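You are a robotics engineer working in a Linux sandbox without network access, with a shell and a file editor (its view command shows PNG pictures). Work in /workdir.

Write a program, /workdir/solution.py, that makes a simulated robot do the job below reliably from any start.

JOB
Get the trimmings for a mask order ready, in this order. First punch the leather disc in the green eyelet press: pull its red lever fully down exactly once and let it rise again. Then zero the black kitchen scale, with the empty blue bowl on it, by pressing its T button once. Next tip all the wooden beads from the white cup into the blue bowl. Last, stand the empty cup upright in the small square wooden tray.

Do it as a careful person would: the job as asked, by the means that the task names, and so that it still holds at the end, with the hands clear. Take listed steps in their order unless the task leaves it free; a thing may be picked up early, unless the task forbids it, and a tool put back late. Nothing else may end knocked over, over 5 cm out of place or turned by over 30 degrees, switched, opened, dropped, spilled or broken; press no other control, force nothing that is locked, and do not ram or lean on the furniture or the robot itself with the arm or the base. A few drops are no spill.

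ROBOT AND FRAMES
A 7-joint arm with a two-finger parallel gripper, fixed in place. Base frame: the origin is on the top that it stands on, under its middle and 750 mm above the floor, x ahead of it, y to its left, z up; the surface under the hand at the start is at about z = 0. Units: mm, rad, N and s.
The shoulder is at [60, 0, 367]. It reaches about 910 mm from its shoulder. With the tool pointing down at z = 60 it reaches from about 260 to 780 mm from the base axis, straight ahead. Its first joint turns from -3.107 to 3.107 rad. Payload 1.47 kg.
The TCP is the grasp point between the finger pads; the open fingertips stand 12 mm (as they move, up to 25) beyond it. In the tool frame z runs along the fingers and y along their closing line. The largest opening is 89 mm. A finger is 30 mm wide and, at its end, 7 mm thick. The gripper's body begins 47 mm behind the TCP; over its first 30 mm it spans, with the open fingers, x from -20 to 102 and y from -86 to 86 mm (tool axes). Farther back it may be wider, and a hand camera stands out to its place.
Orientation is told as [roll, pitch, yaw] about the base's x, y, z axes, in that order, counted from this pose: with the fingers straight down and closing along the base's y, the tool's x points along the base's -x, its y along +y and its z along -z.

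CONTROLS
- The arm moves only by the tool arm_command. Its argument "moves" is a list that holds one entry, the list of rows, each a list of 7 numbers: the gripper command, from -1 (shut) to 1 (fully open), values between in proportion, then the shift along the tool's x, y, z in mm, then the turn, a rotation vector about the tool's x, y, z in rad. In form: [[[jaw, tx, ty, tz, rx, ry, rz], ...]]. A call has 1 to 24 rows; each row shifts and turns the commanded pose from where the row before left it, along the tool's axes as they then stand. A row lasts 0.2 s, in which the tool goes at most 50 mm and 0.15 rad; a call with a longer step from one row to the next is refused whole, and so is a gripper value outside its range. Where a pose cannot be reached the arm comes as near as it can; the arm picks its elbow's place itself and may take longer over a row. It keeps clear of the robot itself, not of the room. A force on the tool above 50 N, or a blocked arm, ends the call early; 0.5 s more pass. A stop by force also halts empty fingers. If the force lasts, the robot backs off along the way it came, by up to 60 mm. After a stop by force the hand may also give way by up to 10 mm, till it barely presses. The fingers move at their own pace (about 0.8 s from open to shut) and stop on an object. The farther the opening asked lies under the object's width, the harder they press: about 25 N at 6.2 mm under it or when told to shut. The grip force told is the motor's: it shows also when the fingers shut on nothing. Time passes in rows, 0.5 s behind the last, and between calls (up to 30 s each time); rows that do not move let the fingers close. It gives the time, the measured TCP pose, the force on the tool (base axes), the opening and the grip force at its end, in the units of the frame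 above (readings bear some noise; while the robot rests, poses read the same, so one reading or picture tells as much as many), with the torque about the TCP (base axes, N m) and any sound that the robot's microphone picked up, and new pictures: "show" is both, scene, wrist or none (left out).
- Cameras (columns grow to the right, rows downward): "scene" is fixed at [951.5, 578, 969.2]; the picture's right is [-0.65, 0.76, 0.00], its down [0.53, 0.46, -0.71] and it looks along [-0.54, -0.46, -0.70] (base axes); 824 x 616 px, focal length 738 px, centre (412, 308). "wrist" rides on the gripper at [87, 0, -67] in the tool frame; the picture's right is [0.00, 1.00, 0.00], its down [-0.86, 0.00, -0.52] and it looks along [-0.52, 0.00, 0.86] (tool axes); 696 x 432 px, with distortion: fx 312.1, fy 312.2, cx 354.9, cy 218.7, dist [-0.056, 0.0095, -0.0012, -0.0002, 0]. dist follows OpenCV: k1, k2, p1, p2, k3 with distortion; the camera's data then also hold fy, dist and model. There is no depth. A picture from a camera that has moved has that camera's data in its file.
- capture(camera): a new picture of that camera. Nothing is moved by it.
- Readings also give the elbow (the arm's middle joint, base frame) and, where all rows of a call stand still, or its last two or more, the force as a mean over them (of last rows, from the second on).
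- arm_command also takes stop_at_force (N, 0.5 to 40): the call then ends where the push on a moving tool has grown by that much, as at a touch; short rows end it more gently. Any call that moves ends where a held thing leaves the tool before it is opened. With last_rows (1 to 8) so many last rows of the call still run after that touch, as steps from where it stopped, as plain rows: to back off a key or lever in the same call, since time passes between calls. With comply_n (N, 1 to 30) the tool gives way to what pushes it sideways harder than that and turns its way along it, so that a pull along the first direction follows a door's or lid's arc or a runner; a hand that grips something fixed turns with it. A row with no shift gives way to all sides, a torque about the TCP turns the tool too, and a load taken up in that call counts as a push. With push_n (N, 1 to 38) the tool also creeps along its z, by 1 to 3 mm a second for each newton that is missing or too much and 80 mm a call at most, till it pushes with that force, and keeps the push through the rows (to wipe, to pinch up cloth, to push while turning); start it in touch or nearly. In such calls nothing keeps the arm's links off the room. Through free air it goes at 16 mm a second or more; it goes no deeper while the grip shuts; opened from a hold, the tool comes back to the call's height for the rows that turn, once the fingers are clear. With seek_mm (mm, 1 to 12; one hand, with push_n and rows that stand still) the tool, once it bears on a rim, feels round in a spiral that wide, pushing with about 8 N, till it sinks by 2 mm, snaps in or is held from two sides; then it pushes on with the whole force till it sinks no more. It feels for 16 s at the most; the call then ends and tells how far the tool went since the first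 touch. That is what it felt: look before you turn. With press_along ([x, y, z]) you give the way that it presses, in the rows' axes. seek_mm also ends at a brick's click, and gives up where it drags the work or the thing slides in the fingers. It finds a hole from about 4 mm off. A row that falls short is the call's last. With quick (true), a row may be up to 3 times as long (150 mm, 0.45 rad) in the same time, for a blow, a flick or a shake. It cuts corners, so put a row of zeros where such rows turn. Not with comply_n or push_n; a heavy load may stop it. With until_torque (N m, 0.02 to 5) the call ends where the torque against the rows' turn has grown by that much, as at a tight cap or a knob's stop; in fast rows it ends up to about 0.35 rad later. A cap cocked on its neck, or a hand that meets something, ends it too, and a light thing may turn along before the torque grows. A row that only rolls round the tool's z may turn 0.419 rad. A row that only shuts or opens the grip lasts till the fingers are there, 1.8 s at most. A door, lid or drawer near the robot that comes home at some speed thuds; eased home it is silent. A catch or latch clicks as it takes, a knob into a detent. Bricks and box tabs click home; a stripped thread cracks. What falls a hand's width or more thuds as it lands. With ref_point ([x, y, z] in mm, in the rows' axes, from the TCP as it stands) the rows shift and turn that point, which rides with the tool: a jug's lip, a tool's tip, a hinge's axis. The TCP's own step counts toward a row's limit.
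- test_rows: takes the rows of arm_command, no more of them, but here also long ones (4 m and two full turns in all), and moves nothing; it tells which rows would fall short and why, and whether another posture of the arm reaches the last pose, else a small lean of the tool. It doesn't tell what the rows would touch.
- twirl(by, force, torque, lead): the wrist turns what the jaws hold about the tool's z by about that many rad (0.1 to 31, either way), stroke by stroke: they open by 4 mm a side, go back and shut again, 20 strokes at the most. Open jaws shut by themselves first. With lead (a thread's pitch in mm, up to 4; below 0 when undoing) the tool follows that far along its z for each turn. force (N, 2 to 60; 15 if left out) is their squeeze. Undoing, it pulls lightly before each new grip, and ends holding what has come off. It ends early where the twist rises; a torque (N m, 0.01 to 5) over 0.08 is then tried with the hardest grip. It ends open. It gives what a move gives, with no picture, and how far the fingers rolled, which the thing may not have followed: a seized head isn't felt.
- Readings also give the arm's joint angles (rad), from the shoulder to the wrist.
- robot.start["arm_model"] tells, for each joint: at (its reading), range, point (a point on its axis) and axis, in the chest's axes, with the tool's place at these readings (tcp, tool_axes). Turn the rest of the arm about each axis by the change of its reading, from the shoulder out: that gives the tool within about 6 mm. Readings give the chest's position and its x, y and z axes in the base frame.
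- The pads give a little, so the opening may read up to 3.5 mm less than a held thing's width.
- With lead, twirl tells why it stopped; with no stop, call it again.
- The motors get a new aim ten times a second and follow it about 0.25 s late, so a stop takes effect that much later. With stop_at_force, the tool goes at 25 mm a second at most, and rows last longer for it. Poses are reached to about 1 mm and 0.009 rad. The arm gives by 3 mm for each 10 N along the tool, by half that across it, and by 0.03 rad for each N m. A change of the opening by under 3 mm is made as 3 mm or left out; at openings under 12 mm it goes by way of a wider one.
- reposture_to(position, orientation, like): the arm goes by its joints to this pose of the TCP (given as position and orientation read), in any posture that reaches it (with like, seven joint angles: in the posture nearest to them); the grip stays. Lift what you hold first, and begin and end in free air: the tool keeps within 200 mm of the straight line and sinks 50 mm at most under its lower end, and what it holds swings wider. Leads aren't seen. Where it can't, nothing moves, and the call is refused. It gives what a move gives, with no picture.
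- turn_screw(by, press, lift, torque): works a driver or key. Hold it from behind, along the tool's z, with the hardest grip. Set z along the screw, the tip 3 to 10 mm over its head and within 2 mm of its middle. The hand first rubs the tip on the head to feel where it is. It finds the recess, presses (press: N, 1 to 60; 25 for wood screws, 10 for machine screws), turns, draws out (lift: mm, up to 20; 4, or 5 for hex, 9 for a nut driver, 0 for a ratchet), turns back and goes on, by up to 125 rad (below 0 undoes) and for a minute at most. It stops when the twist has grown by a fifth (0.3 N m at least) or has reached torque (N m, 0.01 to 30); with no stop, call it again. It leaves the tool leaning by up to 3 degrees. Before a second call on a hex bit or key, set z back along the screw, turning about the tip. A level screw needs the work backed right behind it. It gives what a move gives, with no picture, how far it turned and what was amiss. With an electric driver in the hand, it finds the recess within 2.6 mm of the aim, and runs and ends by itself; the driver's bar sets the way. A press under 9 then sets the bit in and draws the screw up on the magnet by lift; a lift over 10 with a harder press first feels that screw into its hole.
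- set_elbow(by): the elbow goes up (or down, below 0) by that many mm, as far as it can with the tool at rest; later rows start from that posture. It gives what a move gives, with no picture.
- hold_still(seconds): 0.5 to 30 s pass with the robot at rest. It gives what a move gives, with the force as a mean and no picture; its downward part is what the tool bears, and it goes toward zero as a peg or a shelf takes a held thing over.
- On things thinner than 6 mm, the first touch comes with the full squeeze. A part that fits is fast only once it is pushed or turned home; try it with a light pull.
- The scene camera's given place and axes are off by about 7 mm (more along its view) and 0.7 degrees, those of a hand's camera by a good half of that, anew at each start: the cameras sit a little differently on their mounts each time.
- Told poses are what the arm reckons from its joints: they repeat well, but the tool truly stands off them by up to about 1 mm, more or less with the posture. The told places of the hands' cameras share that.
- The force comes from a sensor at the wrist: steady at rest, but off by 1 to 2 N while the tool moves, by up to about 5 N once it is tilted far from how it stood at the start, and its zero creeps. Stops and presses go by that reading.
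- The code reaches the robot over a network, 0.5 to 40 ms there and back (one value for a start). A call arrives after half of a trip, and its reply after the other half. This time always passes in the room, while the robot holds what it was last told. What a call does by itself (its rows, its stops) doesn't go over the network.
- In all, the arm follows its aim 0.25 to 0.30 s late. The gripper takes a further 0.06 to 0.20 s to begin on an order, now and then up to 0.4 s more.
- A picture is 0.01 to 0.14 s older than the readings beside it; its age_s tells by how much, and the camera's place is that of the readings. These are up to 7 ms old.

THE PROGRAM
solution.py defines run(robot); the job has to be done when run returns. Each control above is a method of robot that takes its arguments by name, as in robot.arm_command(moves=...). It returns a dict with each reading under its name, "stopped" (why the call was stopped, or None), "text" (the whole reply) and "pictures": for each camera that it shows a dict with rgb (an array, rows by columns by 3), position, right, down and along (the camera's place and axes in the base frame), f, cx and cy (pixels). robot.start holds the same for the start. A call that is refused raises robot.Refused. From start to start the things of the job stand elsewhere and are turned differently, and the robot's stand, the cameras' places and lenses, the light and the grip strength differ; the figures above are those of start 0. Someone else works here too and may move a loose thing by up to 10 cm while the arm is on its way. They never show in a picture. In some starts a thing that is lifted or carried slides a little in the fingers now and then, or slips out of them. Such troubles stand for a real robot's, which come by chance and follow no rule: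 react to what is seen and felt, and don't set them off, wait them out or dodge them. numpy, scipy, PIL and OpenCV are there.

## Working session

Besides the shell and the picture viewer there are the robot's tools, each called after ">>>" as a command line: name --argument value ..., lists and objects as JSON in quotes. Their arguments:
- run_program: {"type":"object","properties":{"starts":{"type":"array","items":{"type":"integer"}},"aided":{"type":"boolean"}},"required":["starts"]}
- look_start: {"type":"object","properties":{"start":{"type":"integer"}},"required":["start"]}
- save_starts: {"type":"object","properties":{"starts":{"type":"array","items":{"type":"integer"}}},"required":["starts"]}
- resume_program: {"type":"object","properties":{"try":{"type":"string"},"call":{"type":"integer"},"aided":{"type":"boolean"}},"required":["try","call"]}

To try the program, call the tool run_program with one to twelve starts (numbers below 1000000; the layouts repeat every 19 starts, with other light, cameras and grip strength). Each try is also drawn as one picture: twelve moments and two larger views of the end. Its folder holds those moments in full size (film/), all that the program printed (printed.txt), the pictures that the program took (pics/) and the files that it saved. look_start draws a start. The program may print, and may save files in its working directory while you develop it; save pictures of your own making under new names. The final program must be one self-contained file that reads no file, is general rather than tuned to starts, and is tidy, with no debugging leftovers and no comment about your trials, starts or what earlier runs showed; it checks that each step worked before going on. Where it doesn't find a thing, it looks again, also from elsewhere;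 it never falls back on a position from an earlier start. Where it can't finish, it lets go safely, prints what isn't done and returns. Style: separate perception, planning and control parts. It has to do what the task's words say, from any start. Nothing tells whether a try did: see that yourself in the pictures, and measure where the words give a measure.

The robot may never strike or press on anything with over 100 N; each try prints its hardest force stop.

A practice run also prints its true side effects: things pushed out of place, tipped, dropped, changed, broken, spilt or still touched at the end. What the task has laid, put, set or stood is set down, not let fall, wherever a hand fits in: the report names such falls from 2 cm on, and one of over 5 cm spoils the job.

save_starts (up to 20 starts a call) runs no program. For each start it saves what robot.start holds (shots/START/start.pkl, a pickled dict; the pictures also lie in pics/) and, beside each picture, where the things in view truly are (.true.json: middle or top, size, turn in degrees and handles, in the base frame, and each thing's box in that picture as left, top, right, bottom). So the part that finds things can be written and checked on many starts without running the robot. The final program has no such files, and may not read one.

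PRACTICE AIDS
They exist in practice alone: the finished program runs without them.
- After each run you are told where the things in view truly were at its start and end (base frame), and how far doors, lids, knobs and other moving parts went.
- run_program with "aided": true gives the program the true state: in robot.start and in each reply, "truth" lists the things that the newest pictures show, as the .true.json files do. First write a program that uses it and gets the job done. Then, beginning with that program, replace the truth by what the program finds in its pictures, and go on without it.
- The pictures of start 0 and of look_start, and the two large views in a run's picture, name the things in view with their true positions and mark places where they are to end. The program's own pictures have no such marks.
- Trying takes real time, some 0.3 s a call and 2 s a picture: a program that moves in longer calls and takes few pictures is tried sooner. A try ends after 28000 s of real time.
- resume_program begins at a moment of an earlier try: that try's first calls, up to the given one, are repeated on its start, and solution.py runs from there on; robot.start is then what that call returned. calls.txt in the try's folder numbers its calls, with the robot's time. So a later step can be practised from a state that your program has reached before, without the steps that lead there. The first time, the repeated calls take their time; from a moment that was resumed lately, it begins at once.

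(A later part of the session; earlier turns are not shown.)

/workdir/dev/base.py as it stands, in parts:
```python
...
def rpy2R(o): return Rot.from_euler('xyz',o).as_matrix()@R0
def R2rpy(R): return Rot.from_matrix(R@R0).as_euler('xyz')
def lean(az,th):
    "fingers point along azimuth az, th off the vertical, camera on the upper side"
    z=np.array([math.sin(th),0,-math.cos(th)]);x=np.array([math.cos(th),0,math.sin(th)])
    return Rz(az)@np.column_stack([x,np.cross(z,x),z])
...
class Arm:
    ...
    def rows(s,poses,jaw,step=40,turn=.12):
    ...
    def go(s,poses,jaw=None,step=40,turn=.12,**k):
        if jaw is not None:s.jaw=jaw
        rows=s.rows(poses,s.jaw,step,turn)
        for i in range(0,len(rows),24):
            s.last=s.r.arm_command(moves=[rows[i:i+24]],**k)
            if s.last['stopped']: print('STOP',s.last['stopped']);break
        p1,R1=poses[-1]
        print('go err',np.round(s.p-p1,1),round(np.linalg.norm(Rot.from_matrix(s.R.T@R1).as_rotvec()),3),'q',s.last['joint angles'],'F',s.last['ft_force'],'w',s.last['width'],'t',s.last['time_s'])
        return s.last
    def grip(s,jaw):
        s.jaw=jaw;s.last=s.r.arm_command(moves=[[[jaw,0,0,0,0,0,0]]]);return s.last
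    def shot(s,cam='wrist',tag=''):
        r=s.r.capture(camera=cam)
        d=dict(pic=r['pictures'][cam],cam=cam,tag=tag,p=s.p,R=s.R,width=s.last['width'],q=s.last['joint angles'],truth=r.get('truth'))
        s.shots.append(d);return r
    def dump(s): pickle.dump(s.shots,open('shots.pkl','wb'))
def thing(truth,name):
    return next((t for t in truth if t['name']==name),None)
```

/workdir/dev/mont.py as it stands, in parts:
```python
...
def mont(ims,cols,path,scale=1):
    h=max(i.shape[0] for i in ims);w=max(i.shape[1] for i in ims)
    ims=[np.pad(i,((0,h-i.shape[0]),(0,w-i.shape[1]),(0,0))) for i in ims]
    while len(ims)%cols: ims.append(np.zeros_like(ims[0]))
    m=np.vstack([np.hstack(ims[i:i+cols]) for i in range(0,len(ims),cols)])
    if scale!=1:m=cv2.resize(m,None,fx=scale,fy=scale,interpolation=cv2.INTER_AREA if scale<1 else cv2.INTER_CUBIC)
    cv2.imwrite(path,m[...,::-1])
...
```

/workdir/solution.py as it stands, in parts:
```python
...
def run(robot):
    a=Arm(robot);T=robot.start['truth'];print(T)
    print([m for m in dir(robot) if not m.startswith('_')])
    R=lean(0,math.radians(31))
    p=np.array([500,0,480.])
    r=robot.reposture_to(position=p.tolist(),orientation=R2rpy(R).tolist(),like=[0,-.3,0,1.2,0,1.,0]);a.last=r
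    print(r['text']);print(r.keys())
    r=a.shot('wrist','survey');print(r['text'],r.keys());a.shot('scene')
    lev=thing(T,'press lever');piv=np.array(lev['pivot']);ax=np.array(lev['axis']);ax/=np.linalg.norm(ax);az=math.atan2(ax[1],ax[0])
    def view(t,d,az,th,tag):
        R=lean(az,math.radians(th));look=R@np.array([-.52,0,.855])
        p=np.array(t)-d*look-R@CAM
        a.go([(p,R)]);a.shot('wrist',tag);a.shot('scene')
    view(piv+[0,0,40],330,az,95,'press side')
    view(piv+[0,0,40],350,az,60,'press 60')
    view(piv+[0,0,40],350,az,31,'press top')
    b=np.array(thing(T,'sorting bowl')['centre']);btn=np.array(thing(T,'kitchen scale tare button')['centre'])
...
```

View /workdir/pics/m1.png

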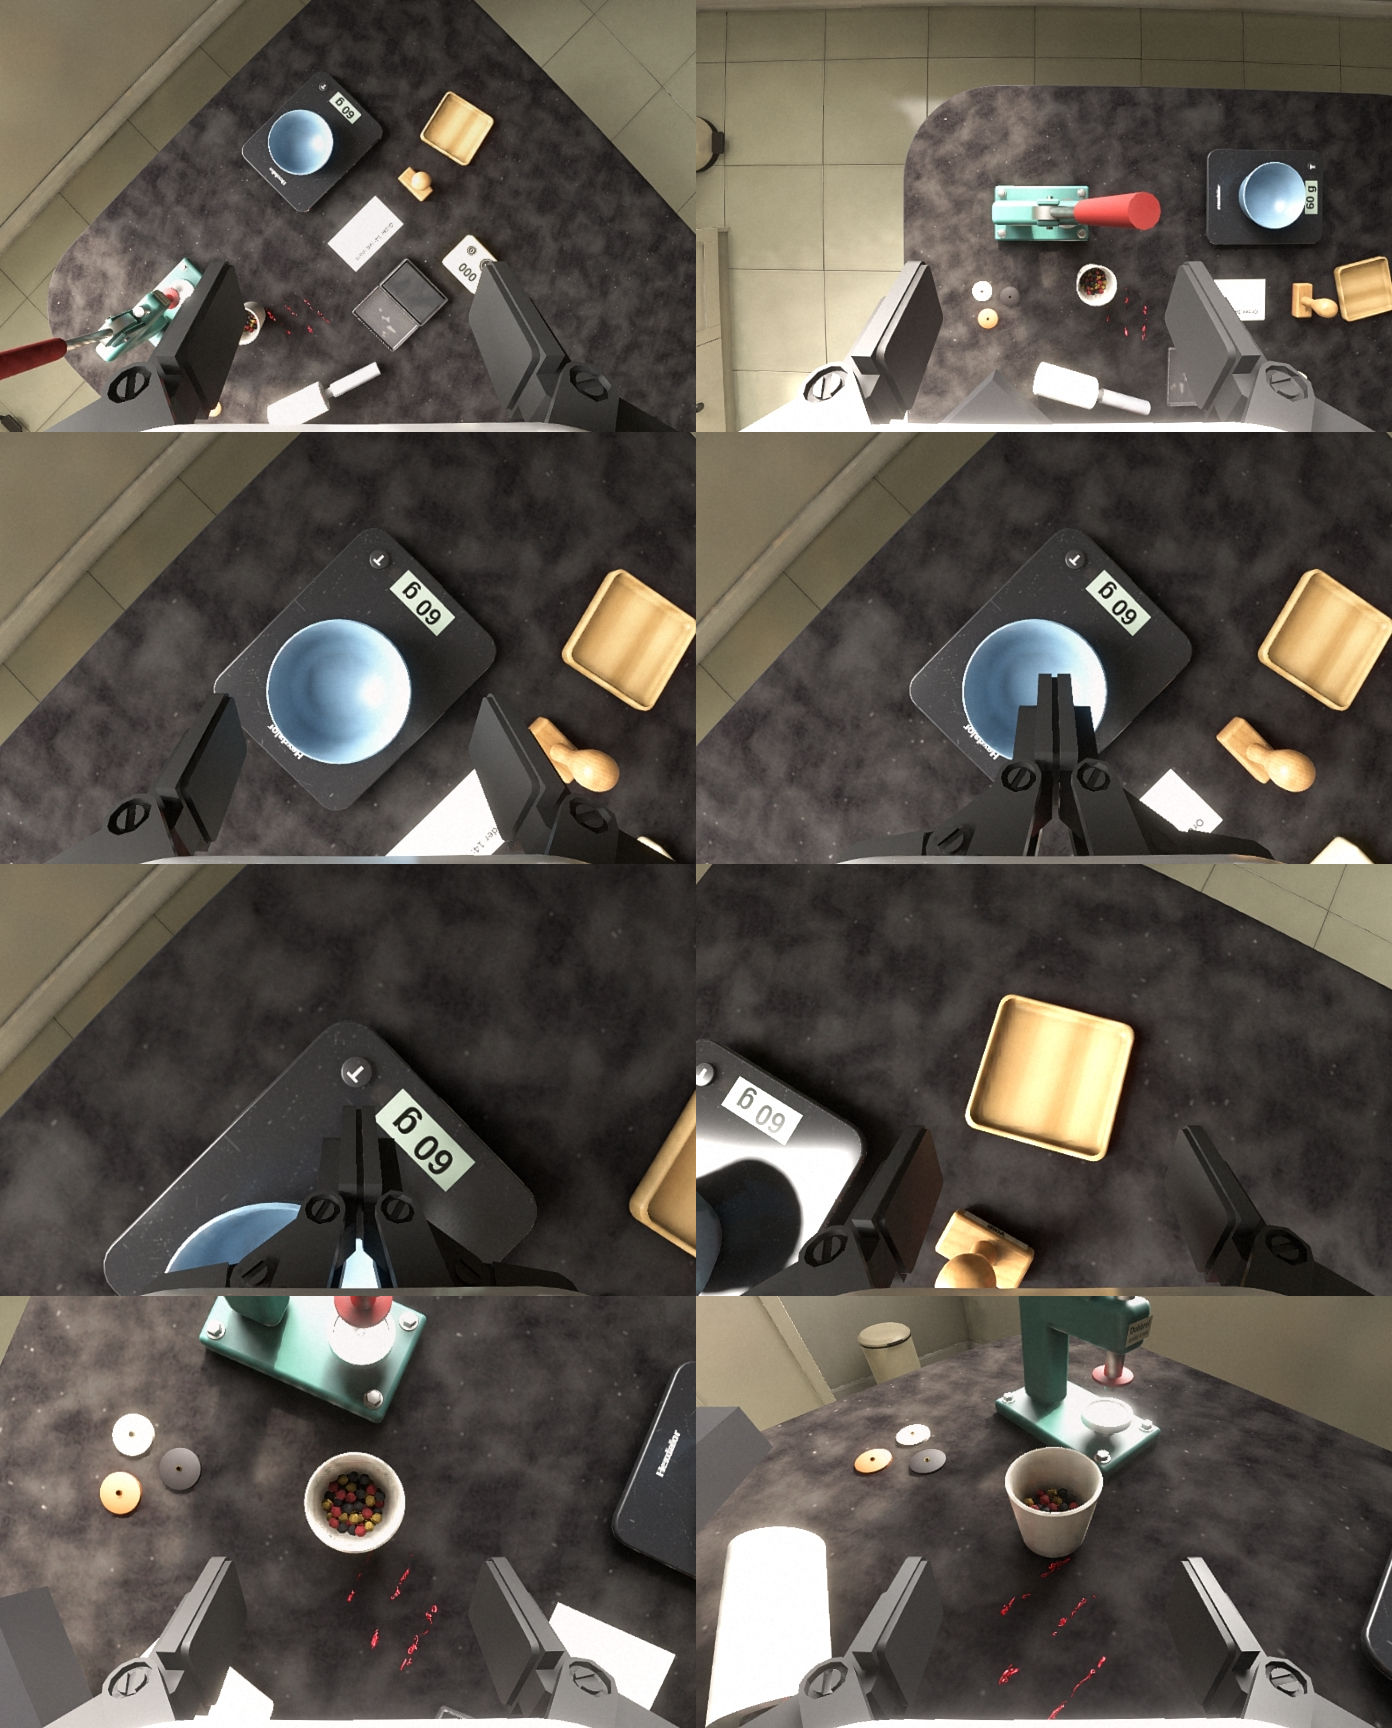

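View /workdir/pics/m.png

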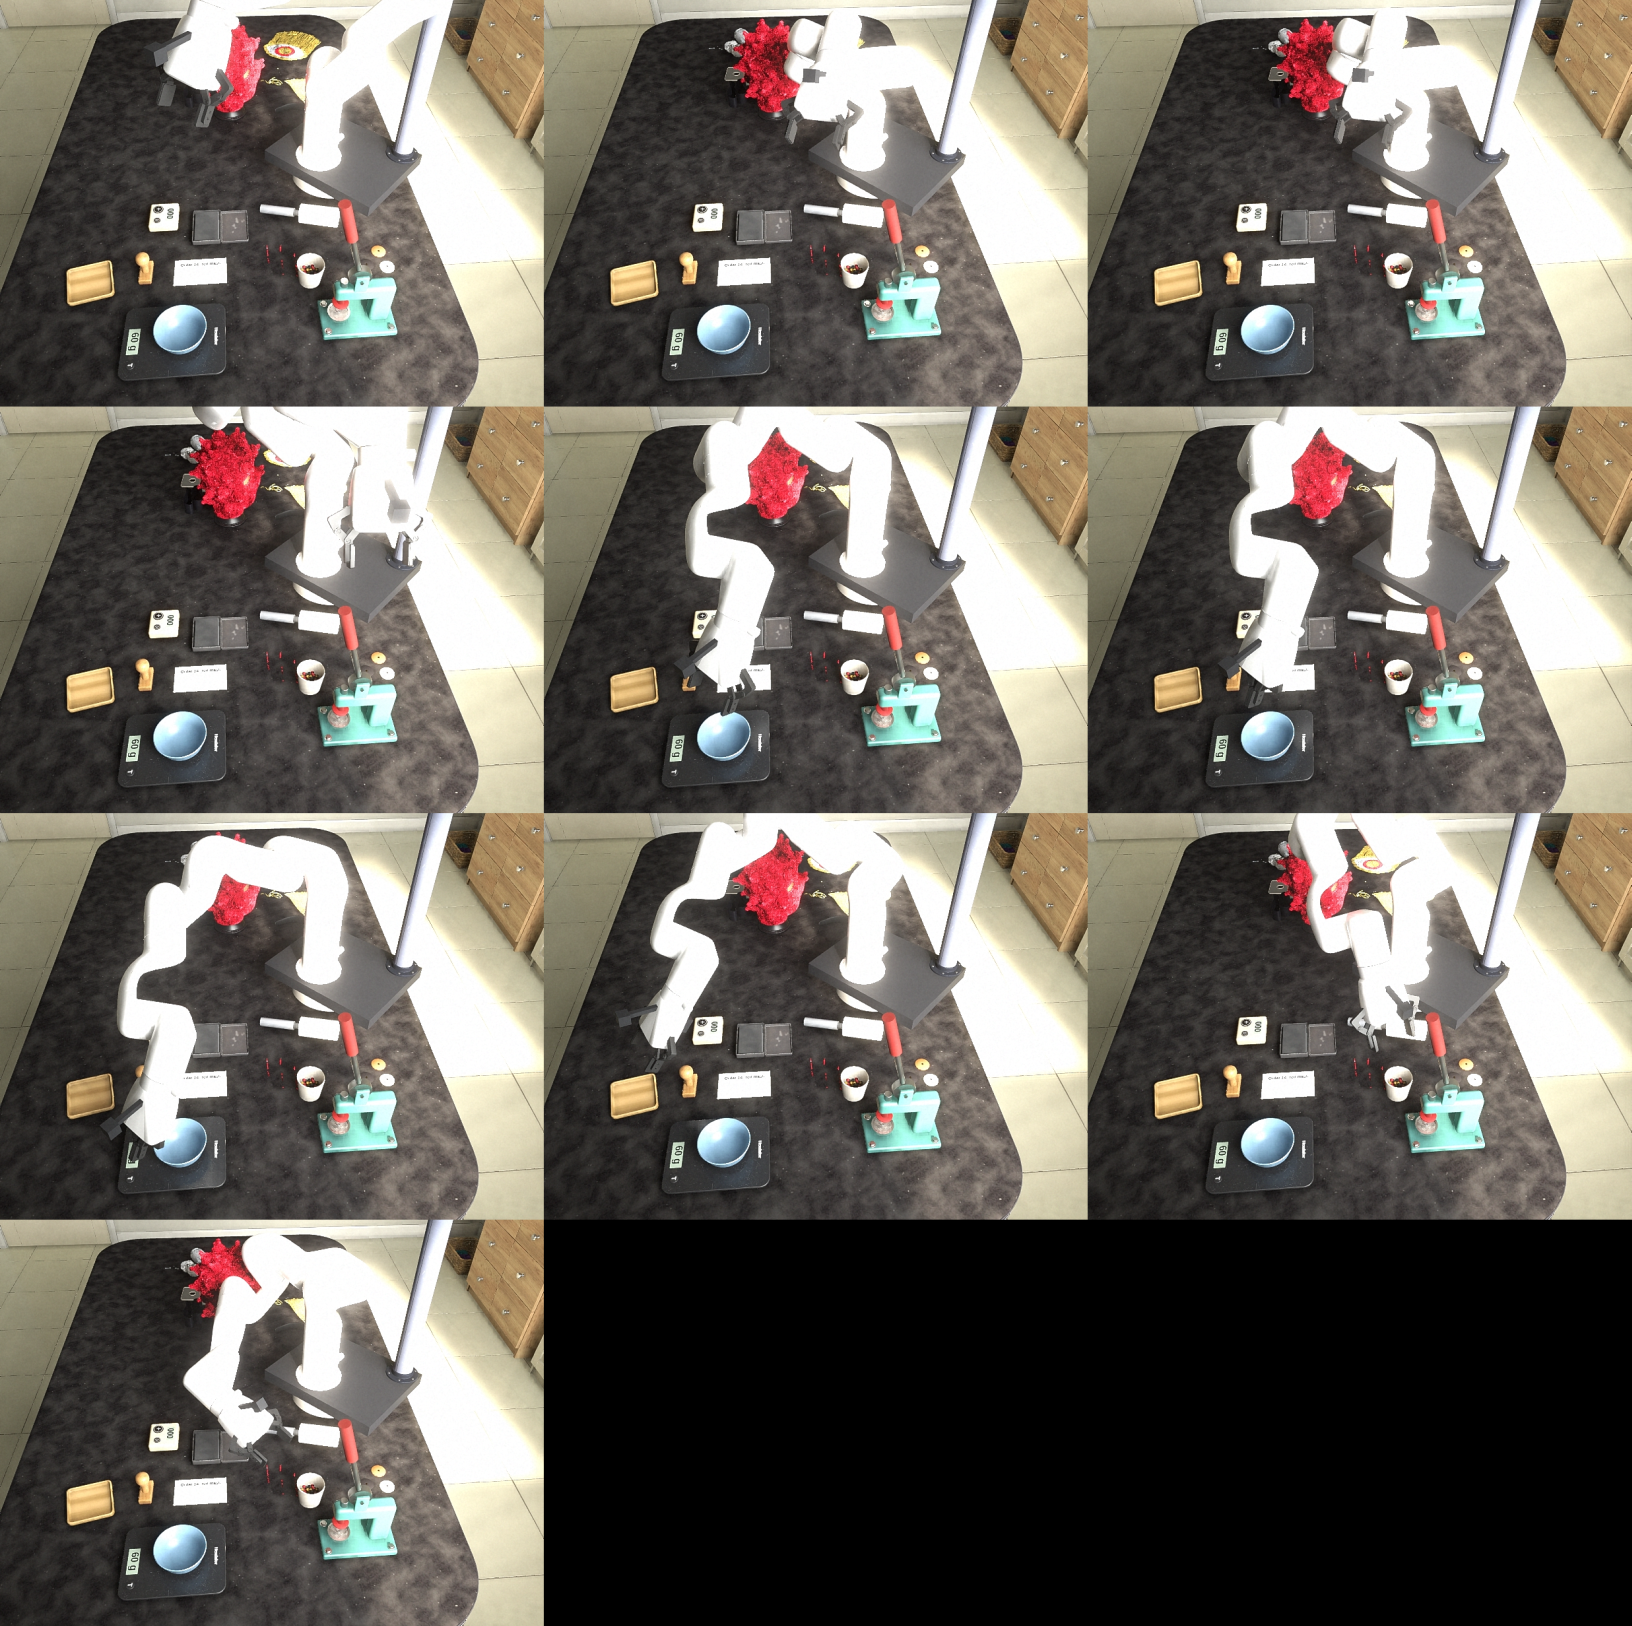

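```bash
cd /workdir; cat > dev/kin.py <<'E'
import sys;sys.path.insert(0,'/workdir/dev')
from base import *
class Kin:
    def __init__(s,start):
        m=start['arm_model'];s.at=np.array(m['at']);s.rng=np.array(m['range'])
        C=np.array(start['chest axes']).T;o=np.array(start['chest position'])
        s.pt=np.array(m['point'])@C.T+o;s.ax=np.array(m['axis'])@C.T;s.ax/=np.linalg.norm(s.ax,axis=1)[:,None]
        s.tcp=C@np.array(m['tcp'])+o;s.Rt=C@np.array(m['tool_axes']).T
        s.K=np.array([[[0,-a[2],a[1]],[a[2],0,-a[0]],[-a[1],a[0],0]] for a in s.ax]);s.K2=s.K@s.K
    def fk(s,q):
        R=np.eye(3);t=np.zeros(3);P=np.empty((7,3));A=np.empty((7,3));d=np.asarray(q)-s.at;fr=[]
        for i in range(7):
            P[i]=R@s.pt[i]+t;A[i]=R@s.ax[i]
            Ri=np.eye(3)+math.sin(d[i])*s.K[i]+(1-math.cos(d[i]))*s.K2[i]
            R=R@Ri;t=P[i]-R@s.pt[i];fr.append((R,t))
        return R@s.tcp+t,R@s.Rt,P,A
    def ik(s,p,Rt,q0,pref=None,n=60,k=.1):
        q=np.array(q0,float)
        for it in range(n):
            x,R,P,A=s.fk(q)
            e=np.r_[(p-x)/300,Rot.from_matrix(Rt@R.T).as_rotvec()]
            J=np.vstack([np.cross(A,x-P).T/300,A.T])
            Ji=J.T@np.linalg.inv(J@J.T+1e-4*np.eye(6))
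            dq=Ji@e
            if pref is not None: dq+=(np.eye(7)-Ji@J)@(pref-q)*k*(it<n-8)
            dq*=min(1,.3/max(1e-9,abs(dq).max()))
            q=np.clip(q+dq,s.rng[:,0],s.rng[:,1])
        x,R,P,A=s.fk(q)
        return q,np.linalg.norm(p-x),np.linalg.norm(Rot.from_matrix(Rt@R.T).as_rotvec())
if __name__=='__main__':
    np.set_printoptions(precision=3,suppress=True,linewidth=150)
    st=pickle.load(open('/workdir/shots/0/start.pkl','rb'));K=Kin(st)
    for s in pickle.load(open('/workdir/runs/002_start0/shots.pkl','rb'))[::2]:
        x,R,P,A=K.fk(s['q']);print(x-s['p'],Rot.from_matrix(R.T@s['R']).as_rotvec())
    x,R,P,A=K.fk(np.zeros(7));print(x,R,P,A,sep='\n')
    print(K.ik(np.array([500,0,480.]),lean(0,math.radians(31)),[0,-.3,0,1.2,0,1.,0]))
    for i in range(0,19,3):
        st=pickle.load(open(f'/workdir/shots/{i}/start.pkl','rb'));print(Kin(st).fk(np.zeros(7))[0], st['pictures']['wrist']['f'],st['pictures']['wrist']['cx'],st['pictures']['wrist']['cy'],st['pictures']['wrist']['dist'], rpy2R(st['orientation']).T@(st['pictures']['wrist']['position']-st['position']), rpy2R(st['orientation']).T@(st['pictures']['wrist']['along']))
E
python3 dev/kin.py
```

```text
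[-0.245  0.148 -0.263] [-0.  0.  0.]
[-0.019 -0.183  0.33 ] [-0. -0.  0.]
[ 0.053 -0.4    0.219] [ 0.001 -0.001 -0.002]
[ 0.431 -0.288  0.857] [-0.    -0.002 -0.001]
[ 0.187 -0.486  0.046] [0.    0.    0.001]
[ 0.133 -0.576  0.091] [-0.001 -0.001  0.001]
[-0.185 -0.268 -0.601] [0.001 0.001 0.   ]
[-0.519 -0.997 -0.217] [ 0.002 -0.    -0.001]
[ 0.32  -0.504 -0.212] [-0.     0.    -0.001]
[-0.203  0.501  0.481] [-0.002 -0.    -0.001]
[ -40.903   -0.211 1249.514]
[[-1. -0. -0.]
 [ 0. -1. -0.]
 [-0. -0.  1.]]
[[  60.      -0.112  367.1  ]
 [  60.      -0.112  367.1  ]
 [  59.977   -0.087  660.109]
 [ 112.488   -0.095  660.14 ]
 [  35.003   -0.132 1002.704]
 [  35.003   -0.132 1002.704]
 [ -40.903   -0.13  1099.713]]
[[ 0.  0.  1.]
 [ 0.  1.  0.]
 [-0. -0.  1.]
 [ 0.  1. -0.]
 [-0. -0.  1.]
 [ 0.  1.  0.]
 [-0. -0.  1.]]
(array([ 0.   , -0.532,  0.   ,  2.307,  0.   ,  0.825,  0.   ]), np.float64(8.038873388460929e-14), np.float64(2.0210527784935958e-16))
[ -40.903   -0.211 1249.514] 312.1 354.9 218.7 [-0.056  0.009 -0.001 -0.     0.   ] [ 87.368  -0.059 -66.175] [-0.516 -0.     0.856]
[ -40.984    0.097 1249.376] 312.1 354.9 218.7 [-0.056  0.009 -0.001 -0.     0.   ] [ 86.668  -0.14  -66.573] [-0.516 -0.001  0.856]
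[ -41.089    0.079 1249.274] 312.1 354.9 218.7 [-0.056  0.009 -0.001 -0.     0.   ] [ 86.934   0.026 -66.726] [-0.519  0.     0.855]
[ -40.803    0.038 1249.389] 312.1 354.9 218.7 [-0.056  0.009 -0.001 -0.     0.   ] [ 86.8     0.074 -66.7  ] [-0.517 -0.     0.856]
[ -41.023    0.066 1249.232] 312.1 354.9 218.7 [-0.056  0.009 -0.001 -0.     0.   ] [ 86.6     0.073 -66.7  ] [-0.518 -0.     0.855]
[ -41.01     0.046 1249.428] 312.1 354.9 218.7 [-0.056  0.009 -0.001 -0.     0.   ] [ 86.9   0.  -66.8] [-0.518  0.001  0.856]
[ -41.073    0.073 1249.419] 312.1 354.9 218.7 [-0.056  0.009 -0.001 -0.     0.   ] [ 86.4    -0.233 -66.6  ] [-0.517  0.001  0.856]
```

```bash
cd /workdir; cat > dev/ex2.py <<'E'
def run(robot):
    np.set_printoptions(precision=2,suppress=True,linewidth=150)
    a=Arm(robot);T=robot.start['truth'];K=Kin(robot.start)
    def repost(p,R):
        az=math.atan2(p[1],p[0]-60);pref=np.array([az,0,0,1.6,0,1.,0])
        q,e,_=K.ik(p,R,pref,pref)
        a.last=robot.reposture_to(position=list(map(float,p)),orientation=R2rpy(R).tolist(),like=q.tolist())
        print('like',q,e,'got',a.last['joint angles'],a.p-p)
    sc=robot.start['pictures']['scene']
    repost(np.array([620,290,520.]),lean(.7,.5))
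    # hand side views
    y=sc['along'];z=np.cross(y,[0,0,1.]);z/=np.linalg.norm(z);z=-z if z[1]>0 else z
    z=sc['down']*1.;x=np.cross(y,z);R=np.column_stack([x,y,z])
    if x[1]>0: R=R@np.diag([-1,-1,1.])
    a.go([(np.array([620,290,520.]),R)]);a.shot('scene','side')
    a.go([(np.array([620,290,520.]),lean(.7,.5))])
    R=np.column_stack([-y,np.cross(z,-y),z]);a.go([(np.array([620,290,520.]),R)]);a.shot('scene','front')
    lev=thing(T,'press lever');piv=np.array(lev['pivot']);ax=np.array(lev['axis']);ax/=np.linalg.norm(ax);f=np.cross(ax,[0,0,1.])
    g=math.radians(45)
    def pose(phi,back=0,r=180):
        l=f*math.sin(phi)+np.array([0,0,math.cos(phi)])
        z=-l*math.cos(g)+ax*math.sin(g);x=ax*math.cos(g)+l*math.sin(g)
        return piv+l*r-z*back,np.column_stack([x,np.cross(z,x),z])
    p0=math.radians(10)
    repost(*pose(p0,100));a.shot('wrist','pre')
    a.go([pose(p0)],jaw=.3);a.shot('wrist','at')
    a.grip(-1);print(a.last['text']);w=a.last['width']
    a.grip((w+6)/44.45-1);print(a.last['width'])
    for d in list(range(5,55,5))+list(range(55,73,2)):
        p,R=pose(p0+math.radians(d))
        r=a.last=robot.arm_command(moves=[a.rows([(p,R)],a.jaw,10)+[[a.jaw,0,0,0,0,0,0]]*2])
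        print(d,r['stopped'],'F',a.R.T@r['ft_force'],'w',r['width'],r['grip_force'],'err',a.R.T@(a.p-p),(thing(r['truth'],'press lever') or {}).get('now'),r.get('sound'))
        if np.linalg.norm(r['ft_force'])>40 or r['stopped']:break
    print(r['text'])
    a.shot('scene','down');a.shot('wrist','down')
    a.go([pose(p0+math.radians(e)) for e in range(d-5,-1,-5)]+[pose(p0)]);print(a.last['text'])
    a.go([pose(p0)],jaw=.5);a.go([pose(p0,100)],jaw=1)
    a.dump()
E
cat > dev/mk.sh <<'E'
#!/bin/bash
cd /workdir; (cat dev/base.py; sed -n '/^class Kin/,/^if __name__/p' dev/kin.py | grep -v '^if __name__'; cat $1) > solution.py
E
chmod +x dev/mk.sh; dev/mk.sh dev/ex2.py
```

```text
(no output)
```

>>> run_program --starts '[0]' --aided true

```text
start 0: the program ran to its end; ended at 48 s after 36 calls; force stops 0; side effects: none; picture: runs/003_start0/film.png
truly, at the start (base frame, mm): press lever middle [386.0, 321.0, 224.0], turned to -0.0 degrees (shut 0.0, open 65.0); kitchen scale tare button middle [771.0, 56.0, 19.0], slid to -0.0 (shut 0.0, open 2.0); bead cup middle [347.0, 195.0, 30.0], turned 11.0 degrees; sorting bowl middle [659.0, 90.0, 41.0], turned 45.0 degrees; wooden tray top [699.0, -192.0, 4.0], turned -32.0 degrees; press ram middle [396.0, 311.0, 109.0], slid to -0.0 (shut 0.0, open 24.0)
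truly, at the end (base frame, mm): press lever middle [386.0, 321.0, 224.0], turned to -0.0 degrees (shut 0.0, open 65.0); kitchen scale tare button middle [771.0, 56.0, 19.0], slid to -0.0 (shut 0.0, open 2.0); bead cup middle [347.0, 195.0, 30.0], turned 11.0 degrees; sorting bowl middle [659.0, 90.0, 41.0], turned 45.0 degrees; wooden tray top [699.0, -192.0, 4.0], turned -32.0 degrees; press ram middle [396.0, 311.0, 109.0], slid to -0.0 (shut 0.0, open 24.0); leather disc middle [396.0, 311.0, 75.0], turned 45.0 degrees; leather disc middle [219.0, 276.0, 2.0], turned 45.0 degrees; roll of sticky tape middle [184.0, 101.0, 32.0], turned to 0.0 degrees (shut 0.0, open 360.0); leather disc middle [191.0, 318.0, 2.0], turned 45.0 degrees
truly, parts that move: press lever turns from 0 (shut) to 65 (open) degrees: -0 at the start, -0 to 64.7 on the way, -0 at the end; kitchen scale tare button slides from 0 (shut) to 2 (open) mm: -0 at the start, -0 to -0 on the way, -0 at the end; press ram slides from 0 (shut) to 24 (open) mm: -0 at the start, -0 to 23.4 on the way, -0 at the end; roll of sticky tape turns from 0 (shut) to 360 (open) degrees: 0 at the start, 0 to 0 on the way, 0 at the end
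F [-0.14 -0.45  2.04] w 31.2 0.5 err [0.32 0.07 0.48] 8.9 None
20 None F [ 0.04 -0.24  2.05] w 31.2 0.5 err [-0.27 -0.29 -0.23] 13.9 None
25 None F [-0.14 -0.24  1.64] w 31.2 0.8 err [-0.48 -0.15  0.79] 18.9 None
30 None F [-0.82 -0.23  2.22] w 31.2 0.8 err [ 0.1   0.18 -0.5 ] 23.9 None
35 None F [ 0.61 -0.26  1.38] w 31.2 0.7 err [ 0.21  0.48 -0.11] 29.1 None
40 None F [ 0.24 -0.25  1.76] w 31.2 0.7 err [-0.15 -0.48  0.45] 33.7 None
45 None F [-0.23 -0.12  1.73] w 31.2 1.3 err [-0.62 -0.22 -0.08] 38.9 None
50 None F [ 0.28 -0.26  2.03] w 31.2 0.5 err [ 0.45  0.21 -0.35] 43.9 None
55 None F [0.51 0.04 2.08] w 31.2 1.1 err [ 0.14  0.06 -0.14] 48.9 None
57 None F [ 1.34 -0.52  1.26] w 31.2 1.6 err [ 0.08 -0.13 -0.08] 50.8 None
59 None F [ 0.71 -0.21  1.89] w 31.2 0.5 err [-0.41  0.26  0.21] 52.9 None
61 None F [ 0.35 -0.39  1.95] w 31.2 1.2 err [0.22 0.12 0.58] 54.9 None
63 None F [ 0.15 -0.47  2.35] w 31.2 0.6 err [-0.46  0.17 -0.14] 56.9 None
65 None F [ 1.44 -0.25  2.16] w 31.2 1.0 err [ 0.03 -0.38 -0.23] 58.7 None
67 None F [ 0.91 -0.11  1.59] w 31.2 1.6 err [ 0.15 -0.36 -0.24] 60.7 None
69 None F [ 1.34 -0.35  0.96] w 31.2 0.4 err [ 0.08  0.59 -0.18] 63.0 None
71 None F [ 0.03 -0.22  1.99] w 31.2 0.8 err [-0.24 -0.68  0.04] 64.7 None
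time_s: 41.5
position: [500.4, 206.4, 193.8]
orientation: [-1.457, 0.107, -3.129]
ft_force: [0.0, 2.0, 0.0]
mean force: [0.09, 1.65, -0.02]
torque: [0.22, -0.05, 0.16]
width: 31.2
grip_force: 0.8
joint angles: [1.955, -1.297, -1.967, 2.243, 0.469, 0.648, -0.77]
elbow: [213.0, -249.0, 427.0]
joints allow a turn about the tool's z of: [4.189, -3.142]
chest position: [0.0, -0.1, 367.1]
chest axes: [[1.0, 0.0, 0.0], [0.0, 1.0, 0.0], [0.0, 0.0, 1.0]]
go err [ 7.2 -6.1 -2.6] 0.025 q [1.208, -0.429, -0.476, 2.751, 0.335, -0.007, -0.333] F [15.6, -8.3, -5.6] w 35.0 t 45.8
time_s: 45.8
position: [404.3, 303.8, 339.7]
orientation: [-0.267, 0.765, -2.562]
ft_force: [15.6, -8.3, -5.6]
torque: [0.26, 0.33, 0.11]
width: 35.0
grip_force: 8.8
joint angles: [1.208, -0.429, -0.476, 2.751, 0.335, -0.007, -0.333]
elbow: [54.0, -83.1, 653.1]
joints allow a turn about the tool's z of: [4.014, -4.014]
chest position: [0.1, -0.1, 367.1]
chest axes: [[1.0, 0.0, -0.0002], [0.0, 1.0, 0.0001], [0.0002, -0.0001, 1.0]]
go err [-5.2  4.3 -1.8] 0.015 q [1.173, -0.426, -0.405, 2.756, 0.318, -0.002, -0.312] F [6.7, -2.3, -5.8] w 68.0 t 47.1
go err [-1.9  1.2  2.7] 0.013 q [0.836, -0.859, -0.183, 2.822, 0.199, 0.393, -0.218] F [0.7, 0.7, -1.7] w 88.9 t 48.4
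```

```bash
cd /workdir; d=$(ls -d runs/* | tail -1); cat $d/printed.txt | cut -c1-220
```

```text
like [ 0.42  0.17  0.02  1.46  0.14  1.02 -0.3 ] 2.5421149729252077e-13 got [0.475, 0.171, -0.044, 1.464, 0.157, 1.026, -0.318] [ 0.3 -0.8 -0.5]
go err [-0.7  1.3  1.3] 0.003 q [0.51, 0.01, -0.068, 1.813, 0.351, 0.579, 1.082] F [1.1, 0.8, -1.1] w 88.9 t 6.7
go err [ 0.5  0.6 -0.9] 0.003 q [0.45, 0.176, -0.014, 1.459, 0.147, 1.026, -0.305] F [0.6, 0.4, -1.1] w 88.9 t 10.0
go err [ 0.1 -0.8 -0.1] 0.005 q [0.433, 0.01, 0.005, 1.819, 0.356, 0.576, -0.497] F [0.8, 0.7, -1.3] w 88.9 t 11.2
like [ 0.84 -0.85 -0.2   2.82  0.19  0.4  -0.21] 8.038873388460929e-14 got [0.841, -0.852, -0.195, 2.822, 0.178, 0.394, -0.199] [-0.38 -0.12  0.4 ]
go err [-0.1  0.5 -0.7] 0.005 q [1.187, -0.429, -0.435, 2.754, 0.318, -0.005, -0.321] F [0.5, 0.7, -1.5] w 58.1 t 14.4
time_s: 15.8
position: [406.6, 299.0, 340.6]
orientation: [-0.285, 0.761, -2.583]
ft_force: [17.9, -18.2, -1.7]
mean force: [11.57, -11.48, -2.21]
torque: [0.69, 0.21, -0.18]
width: 25.1
grip_force: 24.6
joint angles: [1.211, -0.443, -0.497, 2.752, 0.335, 0.003, -0.339]
elbow: [53.9, -87.0, 652.0]
joints allow a turn about the tool's z of: [4.014, -4.014]
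chest position: [0.1, -0.2, 367.1]
chest axes: [[1.0, 0.0, -0.0002], [0.0, 1.0, 0.0002], [0.0002, -0.0002, 1.0]]
30.8
5 None F [-1.   13.78 -4.88] w 33.4 7.2 err [ 0.73 -6.12  0.16] -0.0 None
10 None F [-0.67 -0.18  2.11] w 30.8 0.6 err [-1.14 -8.17  3.13] 1.4 None
15 None F [-0.14 -0.45  2.04] w 31.2 0.5 err [0.32 0.07 0.48] 8.9 None
20 None F [ 0.04 -0.24  2.05] w 31.2 0.5 err [-0.27 -0.29 -0.23] 13.9 None
25 None F [-0.14 -0.24  1.64] w 31.2 0.8 err [-0.48 -0.15  0.79] 18.9 None
30 None F [-0.82 -0.23  2.22] w 31.2 0.8 err [ 0.1   0.18 -0.5 ] 23.9 None
35 None F [ 0.61 -0.26  1.38] w 31.2 0.7 err [ 0.21  0.48 -0.11] 29.1 None
40 None F [ 0.24 -0.25  1.76] w 31.2 0.7 err [-0.15 -0.48  0.45] 33.7 None
45 None F [-0.23 -0.12  1.73] w 31.2 1.3 err [-0.62 -0.22 -0.08] 38.9 None
50 None F [ 0.28 -0.26  2.03] w 31.2 0.5 err [ 0.45  0.21 -0.35] 43.9 None
55 None F [0.51 0.04 2.08] w 31.2 1.1 err [ 0.14  0.06 -0.14] 48.9 None
57 None F [ 1.34 -0.52  1.26] w 31.2 1.6 err [ 0.08 -0.13 -0.08] 50.8 None
59 None F [ 0.71 -0.21  1.89] w 31.2 0.5 err [-0.41  0.26  0.21] 52.9 None
61 None F [ 0.35 -0.39  1.95] w 31.2 1.2 err [0.22 0.12 0.58] 54.9 None
63 None F [ 0.15 -0.47  2.35] w 31.2 0.6 err [-0.46  0.17 -0.14] 56.9 None
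65 None F [ 1.44 -0.25  2.16] w 31.2 1.0 err [ 0.03 -0.38 -0.23] 58.7 None
67 None F [ 0.91 -0.11  1.59] w 31.2 1.6 err [ 0.15 -0.36 -0.24] 60.7 None
69 None F [ 1.34 -0.35  0.96] w 31.2 0.4 err [ 0.08  0.59 -0.18] 63.0 None
71 None F [ 0.03 -0.22  1.99] w 31.2 0.8 err [-0.24 -0.68  0.04] 64.7 None
time_s: 41.5
position: [500.4, 206.4, 193.8]
orientation: [-1.457, 0.107, -3.129]
ft_force: [0.0, 2.0, 0.0]
mean force: [0.09, 1.65, -0.02]
torque: [0.22, -0.05, 0.16]
width: 31.2
grip_force: 0.8
joint angles: [1.955, -1.297, -1.967, 2.243, 0.469, 0.648, -0.77]
elbow: [213.0, -249.0, 427.0]
joints allow a turn about the tool's z of: [4.189, -3.142]
chest position: [0.0, -0.1, 367.1]
chest axes: [[1.0, 0.0, 0.0], [0.0, 1.0, 0.0], [0.0, 0.0, 1.0]]
go err [ 7.2 -6.1 -2.6] 0.025 q [1.208, -0.429, -0.476, 2.751, 0.335, -0.007, -0.333] F [15.6, -8.3, -5.6] w 35.0 t 45.8
time_s: 45.8
position: [404.3, 303.8, 339.7]
orientation: [-0.267, 0.765, -2.562]
ft_force: [15.6, -8.3, -5.6]
torque: [0.26, 0.33, 0.11]
width: 35.0
grip_force: 8.8
joint angles: [1.208, -0.429, -0.476, 2.751, 0.335, -0.007, -0.333]
elbow: [54.0, -83.1, 653.1]
joints allow a turn about the tool's z of: [4.014, -4.014]
chest position: [0.1, -0.1, 367.1]
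chest axes: [[1.0, 0.0, -0.0002], [0.0, 1.0, 0.0001], [0.0002, -0.0001, 1.0]]
go err [-5.2  4.3 -1.8] 0.015 q [1.173, -0.426, -0.405, 2.756, 0.318, -0.002, -0.312] F [6.7, -2.3, -5.8] w 68.0 t 47.1
go err [-1.9  1.2  2.7] 0.013 q [0.836, -0.859, -0.183, 2.822, 0.199, 0.393, -0.218] F [0.7, 0.7, -1.7] w 88.9 t 48.4
```

```bash
cd /workdir; cat > dev/cam.py <<'E'
import sys;sys.path.insert(0,'/workdir/dev')
from base import *
class Cam:
    def __init__(s,pic):
        s.o=np.array(pic['position'],float);M=np.array([pic['right'],pic['down'],pic['along']],float)
        u,_,v=np.linalg.svd(M);s.M=u@v
        s.K=np.array([[pic['f'],0,pic['cx']],[0,pic.get('fy',pic['f']),pic['cy']],[0,0,1]]);s.d=np.array(pic.get('dist',np.zeros(5)),float);s.rgb=pic['rgb']
    def proj(s,P):
        c=(np.asarray(P,float).reshape(-1,3)-s.o)@s.M.T
        return cv2.projectPoints(c,np.zeros(3),np.zeros(3),s.K,s.d)[0].reshape(-1,2)
    def ray(s,uv):
        n=cv2.undistortPoints(np.asarray(uv,float).reshape(-1,1,2),s.K,s.d).reshape(-1,2)
        return np.c_[n,np.ones(len(n))]@s.M
    def onz(s,uv,z):
        r=s.ray(uv);return s.o+r*((z-s.o[2])/r[:,2])[:,None]
    def plane(s,o,ex,ey,xr,yr,res,grid=None):
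        xs=np.arange(xr[0],xr[1],res);ys=np.arange(yr[0],yr[1],res);X,Y=np.meshgrid(xs,ys)
        uv=s.proj(np.asarray(o)+X.reshape(-1,1)*ex+Y.reshape(-1,1)*ey).reshape(len(ys),len(xs),2).astype(np.float32)
        im=cv2.remap(s.rgb,uv[...,0],uv[...,1],cv2.INTER_CUBIC)
        if grid:
            for x in range(int(math.ceil(xr[0]/grid))*grid,int(xr[1]),grid):
                c=int((x-xr[0])/res);im[::3,c]=(0,255,0);cv2.putText(im,str(x),(c+2,12),0,.4,(255,0,255),1)
            for y in range(int(math.ceil(yr[0]/grid))*grid,int(yr[1]),grid):
                c=int((y-yr[0])/res);im[c,::3]=(0,255,0);cv2.putText(im,str(y),(2,c-2),0,.4,(255,0,255),1)
        return im
def load(run): return pickle.load(open(run+'/shots.pkl','rb'))
E
python3 -c "
import sys;sys.path.insert(0,'dev')
from cam import *;from mont import mont
S=load('runs/003_start0')
s=S[0];a=Cam(s['pic']).plane(s['p'],s['R'][:,0],s['R'][:,2],(-140,160),(-300,50),.4,20)
s=S[1];b=Cam(s['pic']).plane(s['p'],s['R'][:,1],s['R'][:,2],(-150,150),(-300,50),.4,20)
mont([a,b],2,'pics/m.png')
mont([S[i]['pic']['rgb'] for i in (2,3,4,5)],2,'pics/m1.png',.8)
"
```

```text
(no output)
```

View /workdir/pics/m.png

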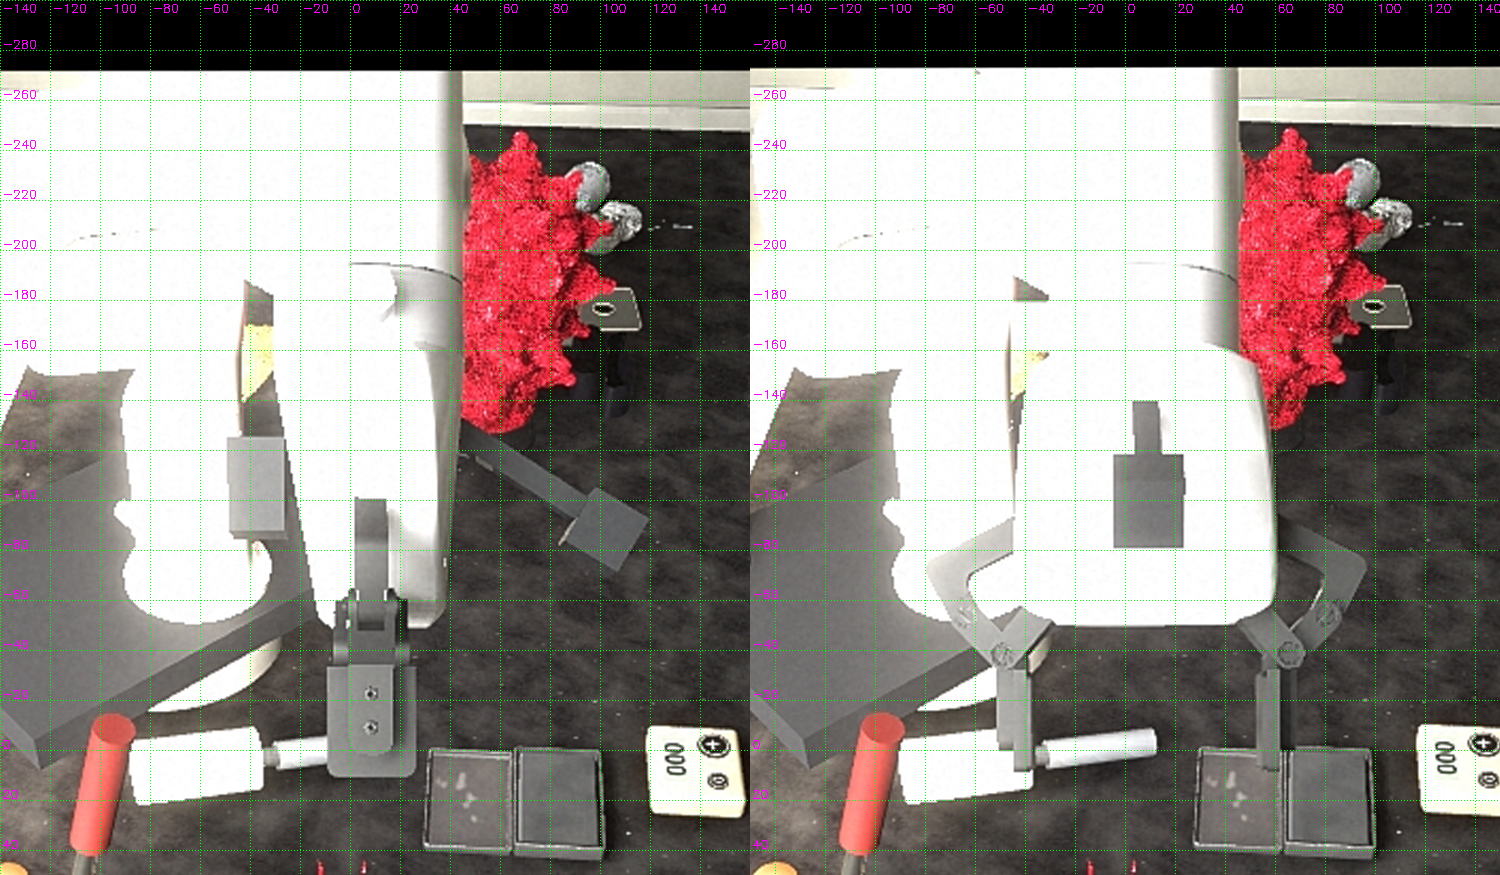

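View /workdir/pics/m1.png

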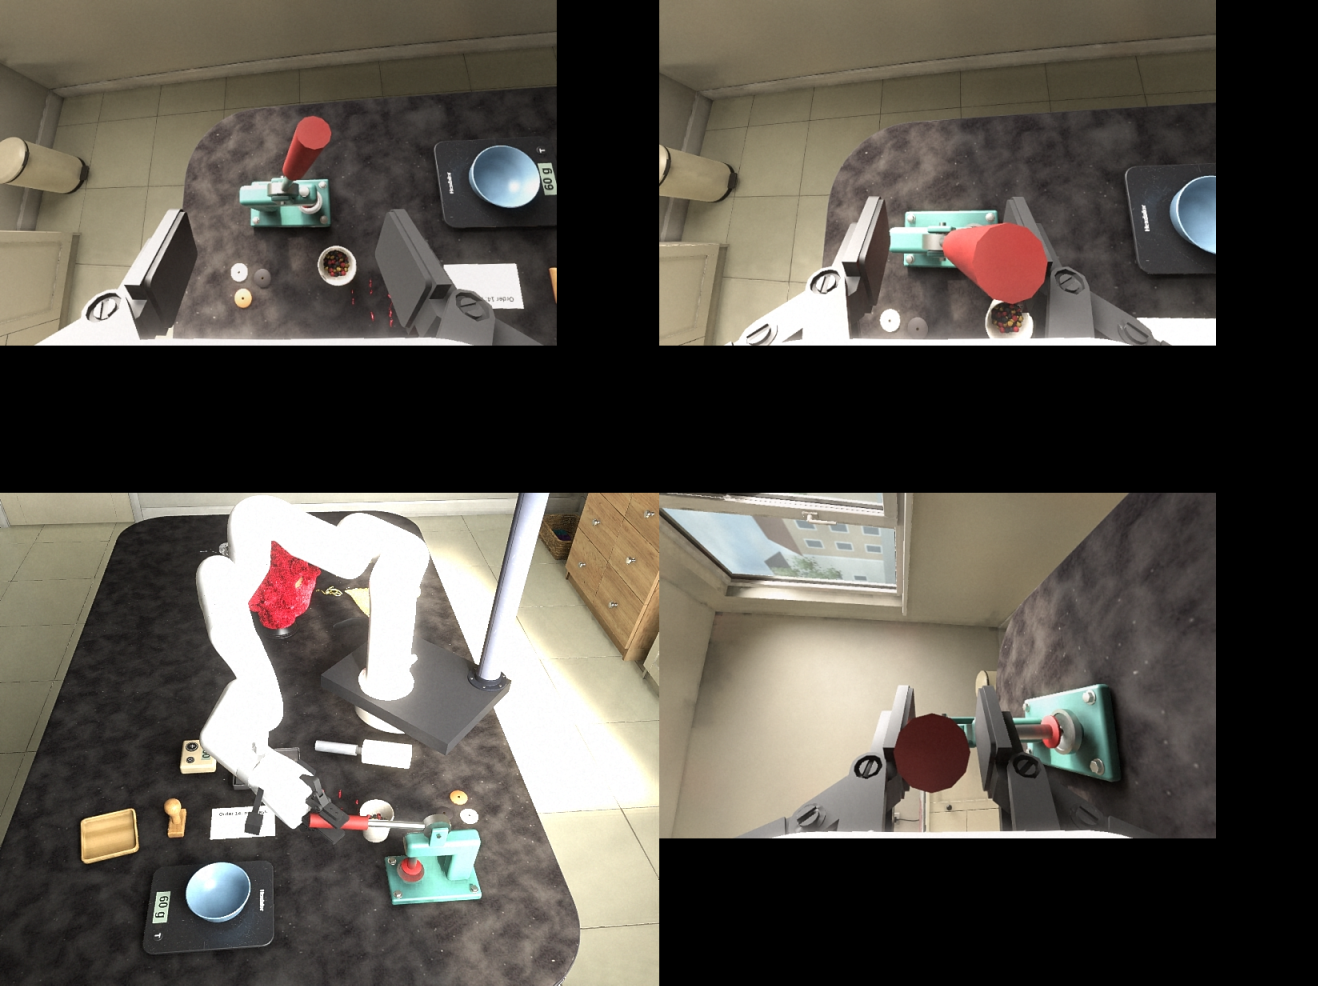

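```bash
cd /workdir; cat > dev/ex3.py <<'E'
def run(robot):
    np.set_printoptions(precision=2,suppress=True,linewidth=150)
    a=Arm(robot);K=Kin(robot.start);log=[]
    def repost(p,R):
        az=math.atan2(p[1],p[0]-60);pref=np.array([az,0,0,1.6,0,1.,0])
        q,e,_=K.ik(p,R,pref,pref)
        a.last=robot.reposture_to(position=list(map(float,p)),orientation=R2rpy(R).tolist(),like=q.tolist())
        log.append(('re',q,a.last['joint angles'],a.p,a.R,a.last['time_s']))
    rng=np.random.default_rng(0)
    for k in range(8):
        repost(np.array([560,0,420.]),lean(0,.3))
        for j in range(5):
            az=rng.uniform(-.8,.1);r=rng.uniform(380,700);p=np.array([60+r*math.cos(az),r*math.sin(az),rng.uniform(180,330)])
            R=lean(az+rng.uniform(-1,1),rng.uniform(.2,.9))
            rows=a.rows([(p,R)],1.,40,.12)
            t=robot.test_rows(moves=[rows[:24]])
            if k==0:print(t)
            n=3 if k<5 else 24
            for i in range(0,len(rows),n):
                q0=a.last['joint angles'];t0=a.last['time_s']
                a.last=robot.arm_command(moves=[rows[i:i+n]])
                log.append(('rows',rows[i:i+n],q0,a.last['joint angles'],a.p,a.R,a.last['time_s']-t0,a.last['text'],t['text']))
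    pickle.dump(log,open('log.pkl','wb'))
E
dev/mk.sh dev/ex3.py
```

```text
(no output)
```

>>> run_program --starts '[0]'

```text
start 0: the program ran to its end; ended at 172 s after 144 calls; force stops 0; side effects: none; picture: runs/004_start0/film.png
truly, at the start (base frame, mm): press lever middle [386.0, 321.0, 224.0], turned to -0.0 degrees (shut 0.0, open 65.0); kitchen scale tare button middle [771.0, 56.0, 19.0], slid to -0.0 (shut 0.0, open 2.0); bead cup middle [347.0, 195.0, 30.0], turned 11.0 degrees; sorting bowl middle [659.0, 90.0, 41.0], turned 45.0 degrees; wooden tray top [699.0, -192.0, 4.0], turned -32.0 degrees; press ram middle [396.0, 311.0, 109.0], slid to -0.0 (shut 0.0, open 24.0)
truly, at the end (base frame, mm): press lever middle [386.0, 321.0, 224.0], turned to -0.0 degrees (shut 0.0, open 65.0); kitchen scale tare button middle [771.0, 56.0, 19.0], slid to -0.0 (shut 0.0, open 2.0); bead cup middle [347.0, 195.0, 30.0], turned 11.0 degrees; sorting bowl middle [659.0, 90.0, 41.0], turned 45.0 degrees; wooden tray top [699.0, -192.0, 4.0], turned -32.0 degrees; ink pad middle [368.0, -85.0, 8.0], turned 45.0 degrees; zero key middle [472.0, -214.0, 25.0], slid to -0.0 (shut 0.0, open 2.0); count key middle [444.0, -242.0, 25.0], slid to -0.0 (shut 0.0, open 2.0); row counter middle [445.0, -219.0, 12.0], turned 45.0 degrees; rubber stamp middle [594.0, -113.0, 39.0], turned 45.0 degrees; index card middle [502.0, -21.0, 0.0], turned 135.0 degrees; lint roller middle [228.0, 5.0, 19.0], turned 114.0 degrees; wooden tray middle [699.0, -192.0, 6.0], turned -32.0 degrees; roll of sticky tape middle [184.0, 101.0, 32.0], turned to 0.0 degrees (shut 0.0, open 360.0); kitchen scale middle [672.0, 78.0, 9.0], turned 45.0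 degrees
truly, parts that move: press lever turns from 0 (shut) to 65 (open) degrees: -0 at the start, -0 to -0 on the way, -0 at the end; kitchen scale tare button slides from 0 (shut) to 2 (open) mm: -0 at the start, -0 to -0 on the way, -0 at the end; press ram slides from 0 (shut) to 24 (open) mm: -0 at the start, -0 to -0 on the way, -0 at the end; zero key slides from 0 (shut) to 2 (open) mm: -0 at the start, -0 to -0 on the way, -0 at the end; count key slides from 0 (shut) to 2 (open) mm: -0 at the start, -0 to -0 on the way, -0 at the end; roll of sticky tape turns from 0 (shut) to 360 (open) degrees: 0 at the start, 0 to 0 on the way, 0 at the end
{'stopped': None, 'text': 'every row is in reach', 'every row is in reach': '', 'pictures': {}}
{'stopped': None, 'text': 'every row is in reach', 'every row is in reach': '', 'pictures': {}}
{'stopped': None, 'text': 'every row is in reach', 'every row is in reach': '', 'pictures': {}}
{'stopped': None, 'text': 'every row is in reach', 'every row is in reach': '', 'pictures': {}}
{'stopped': None, 'text': 'every row is in reach', 'every row is in reach': '', 'pictures': {}}
```

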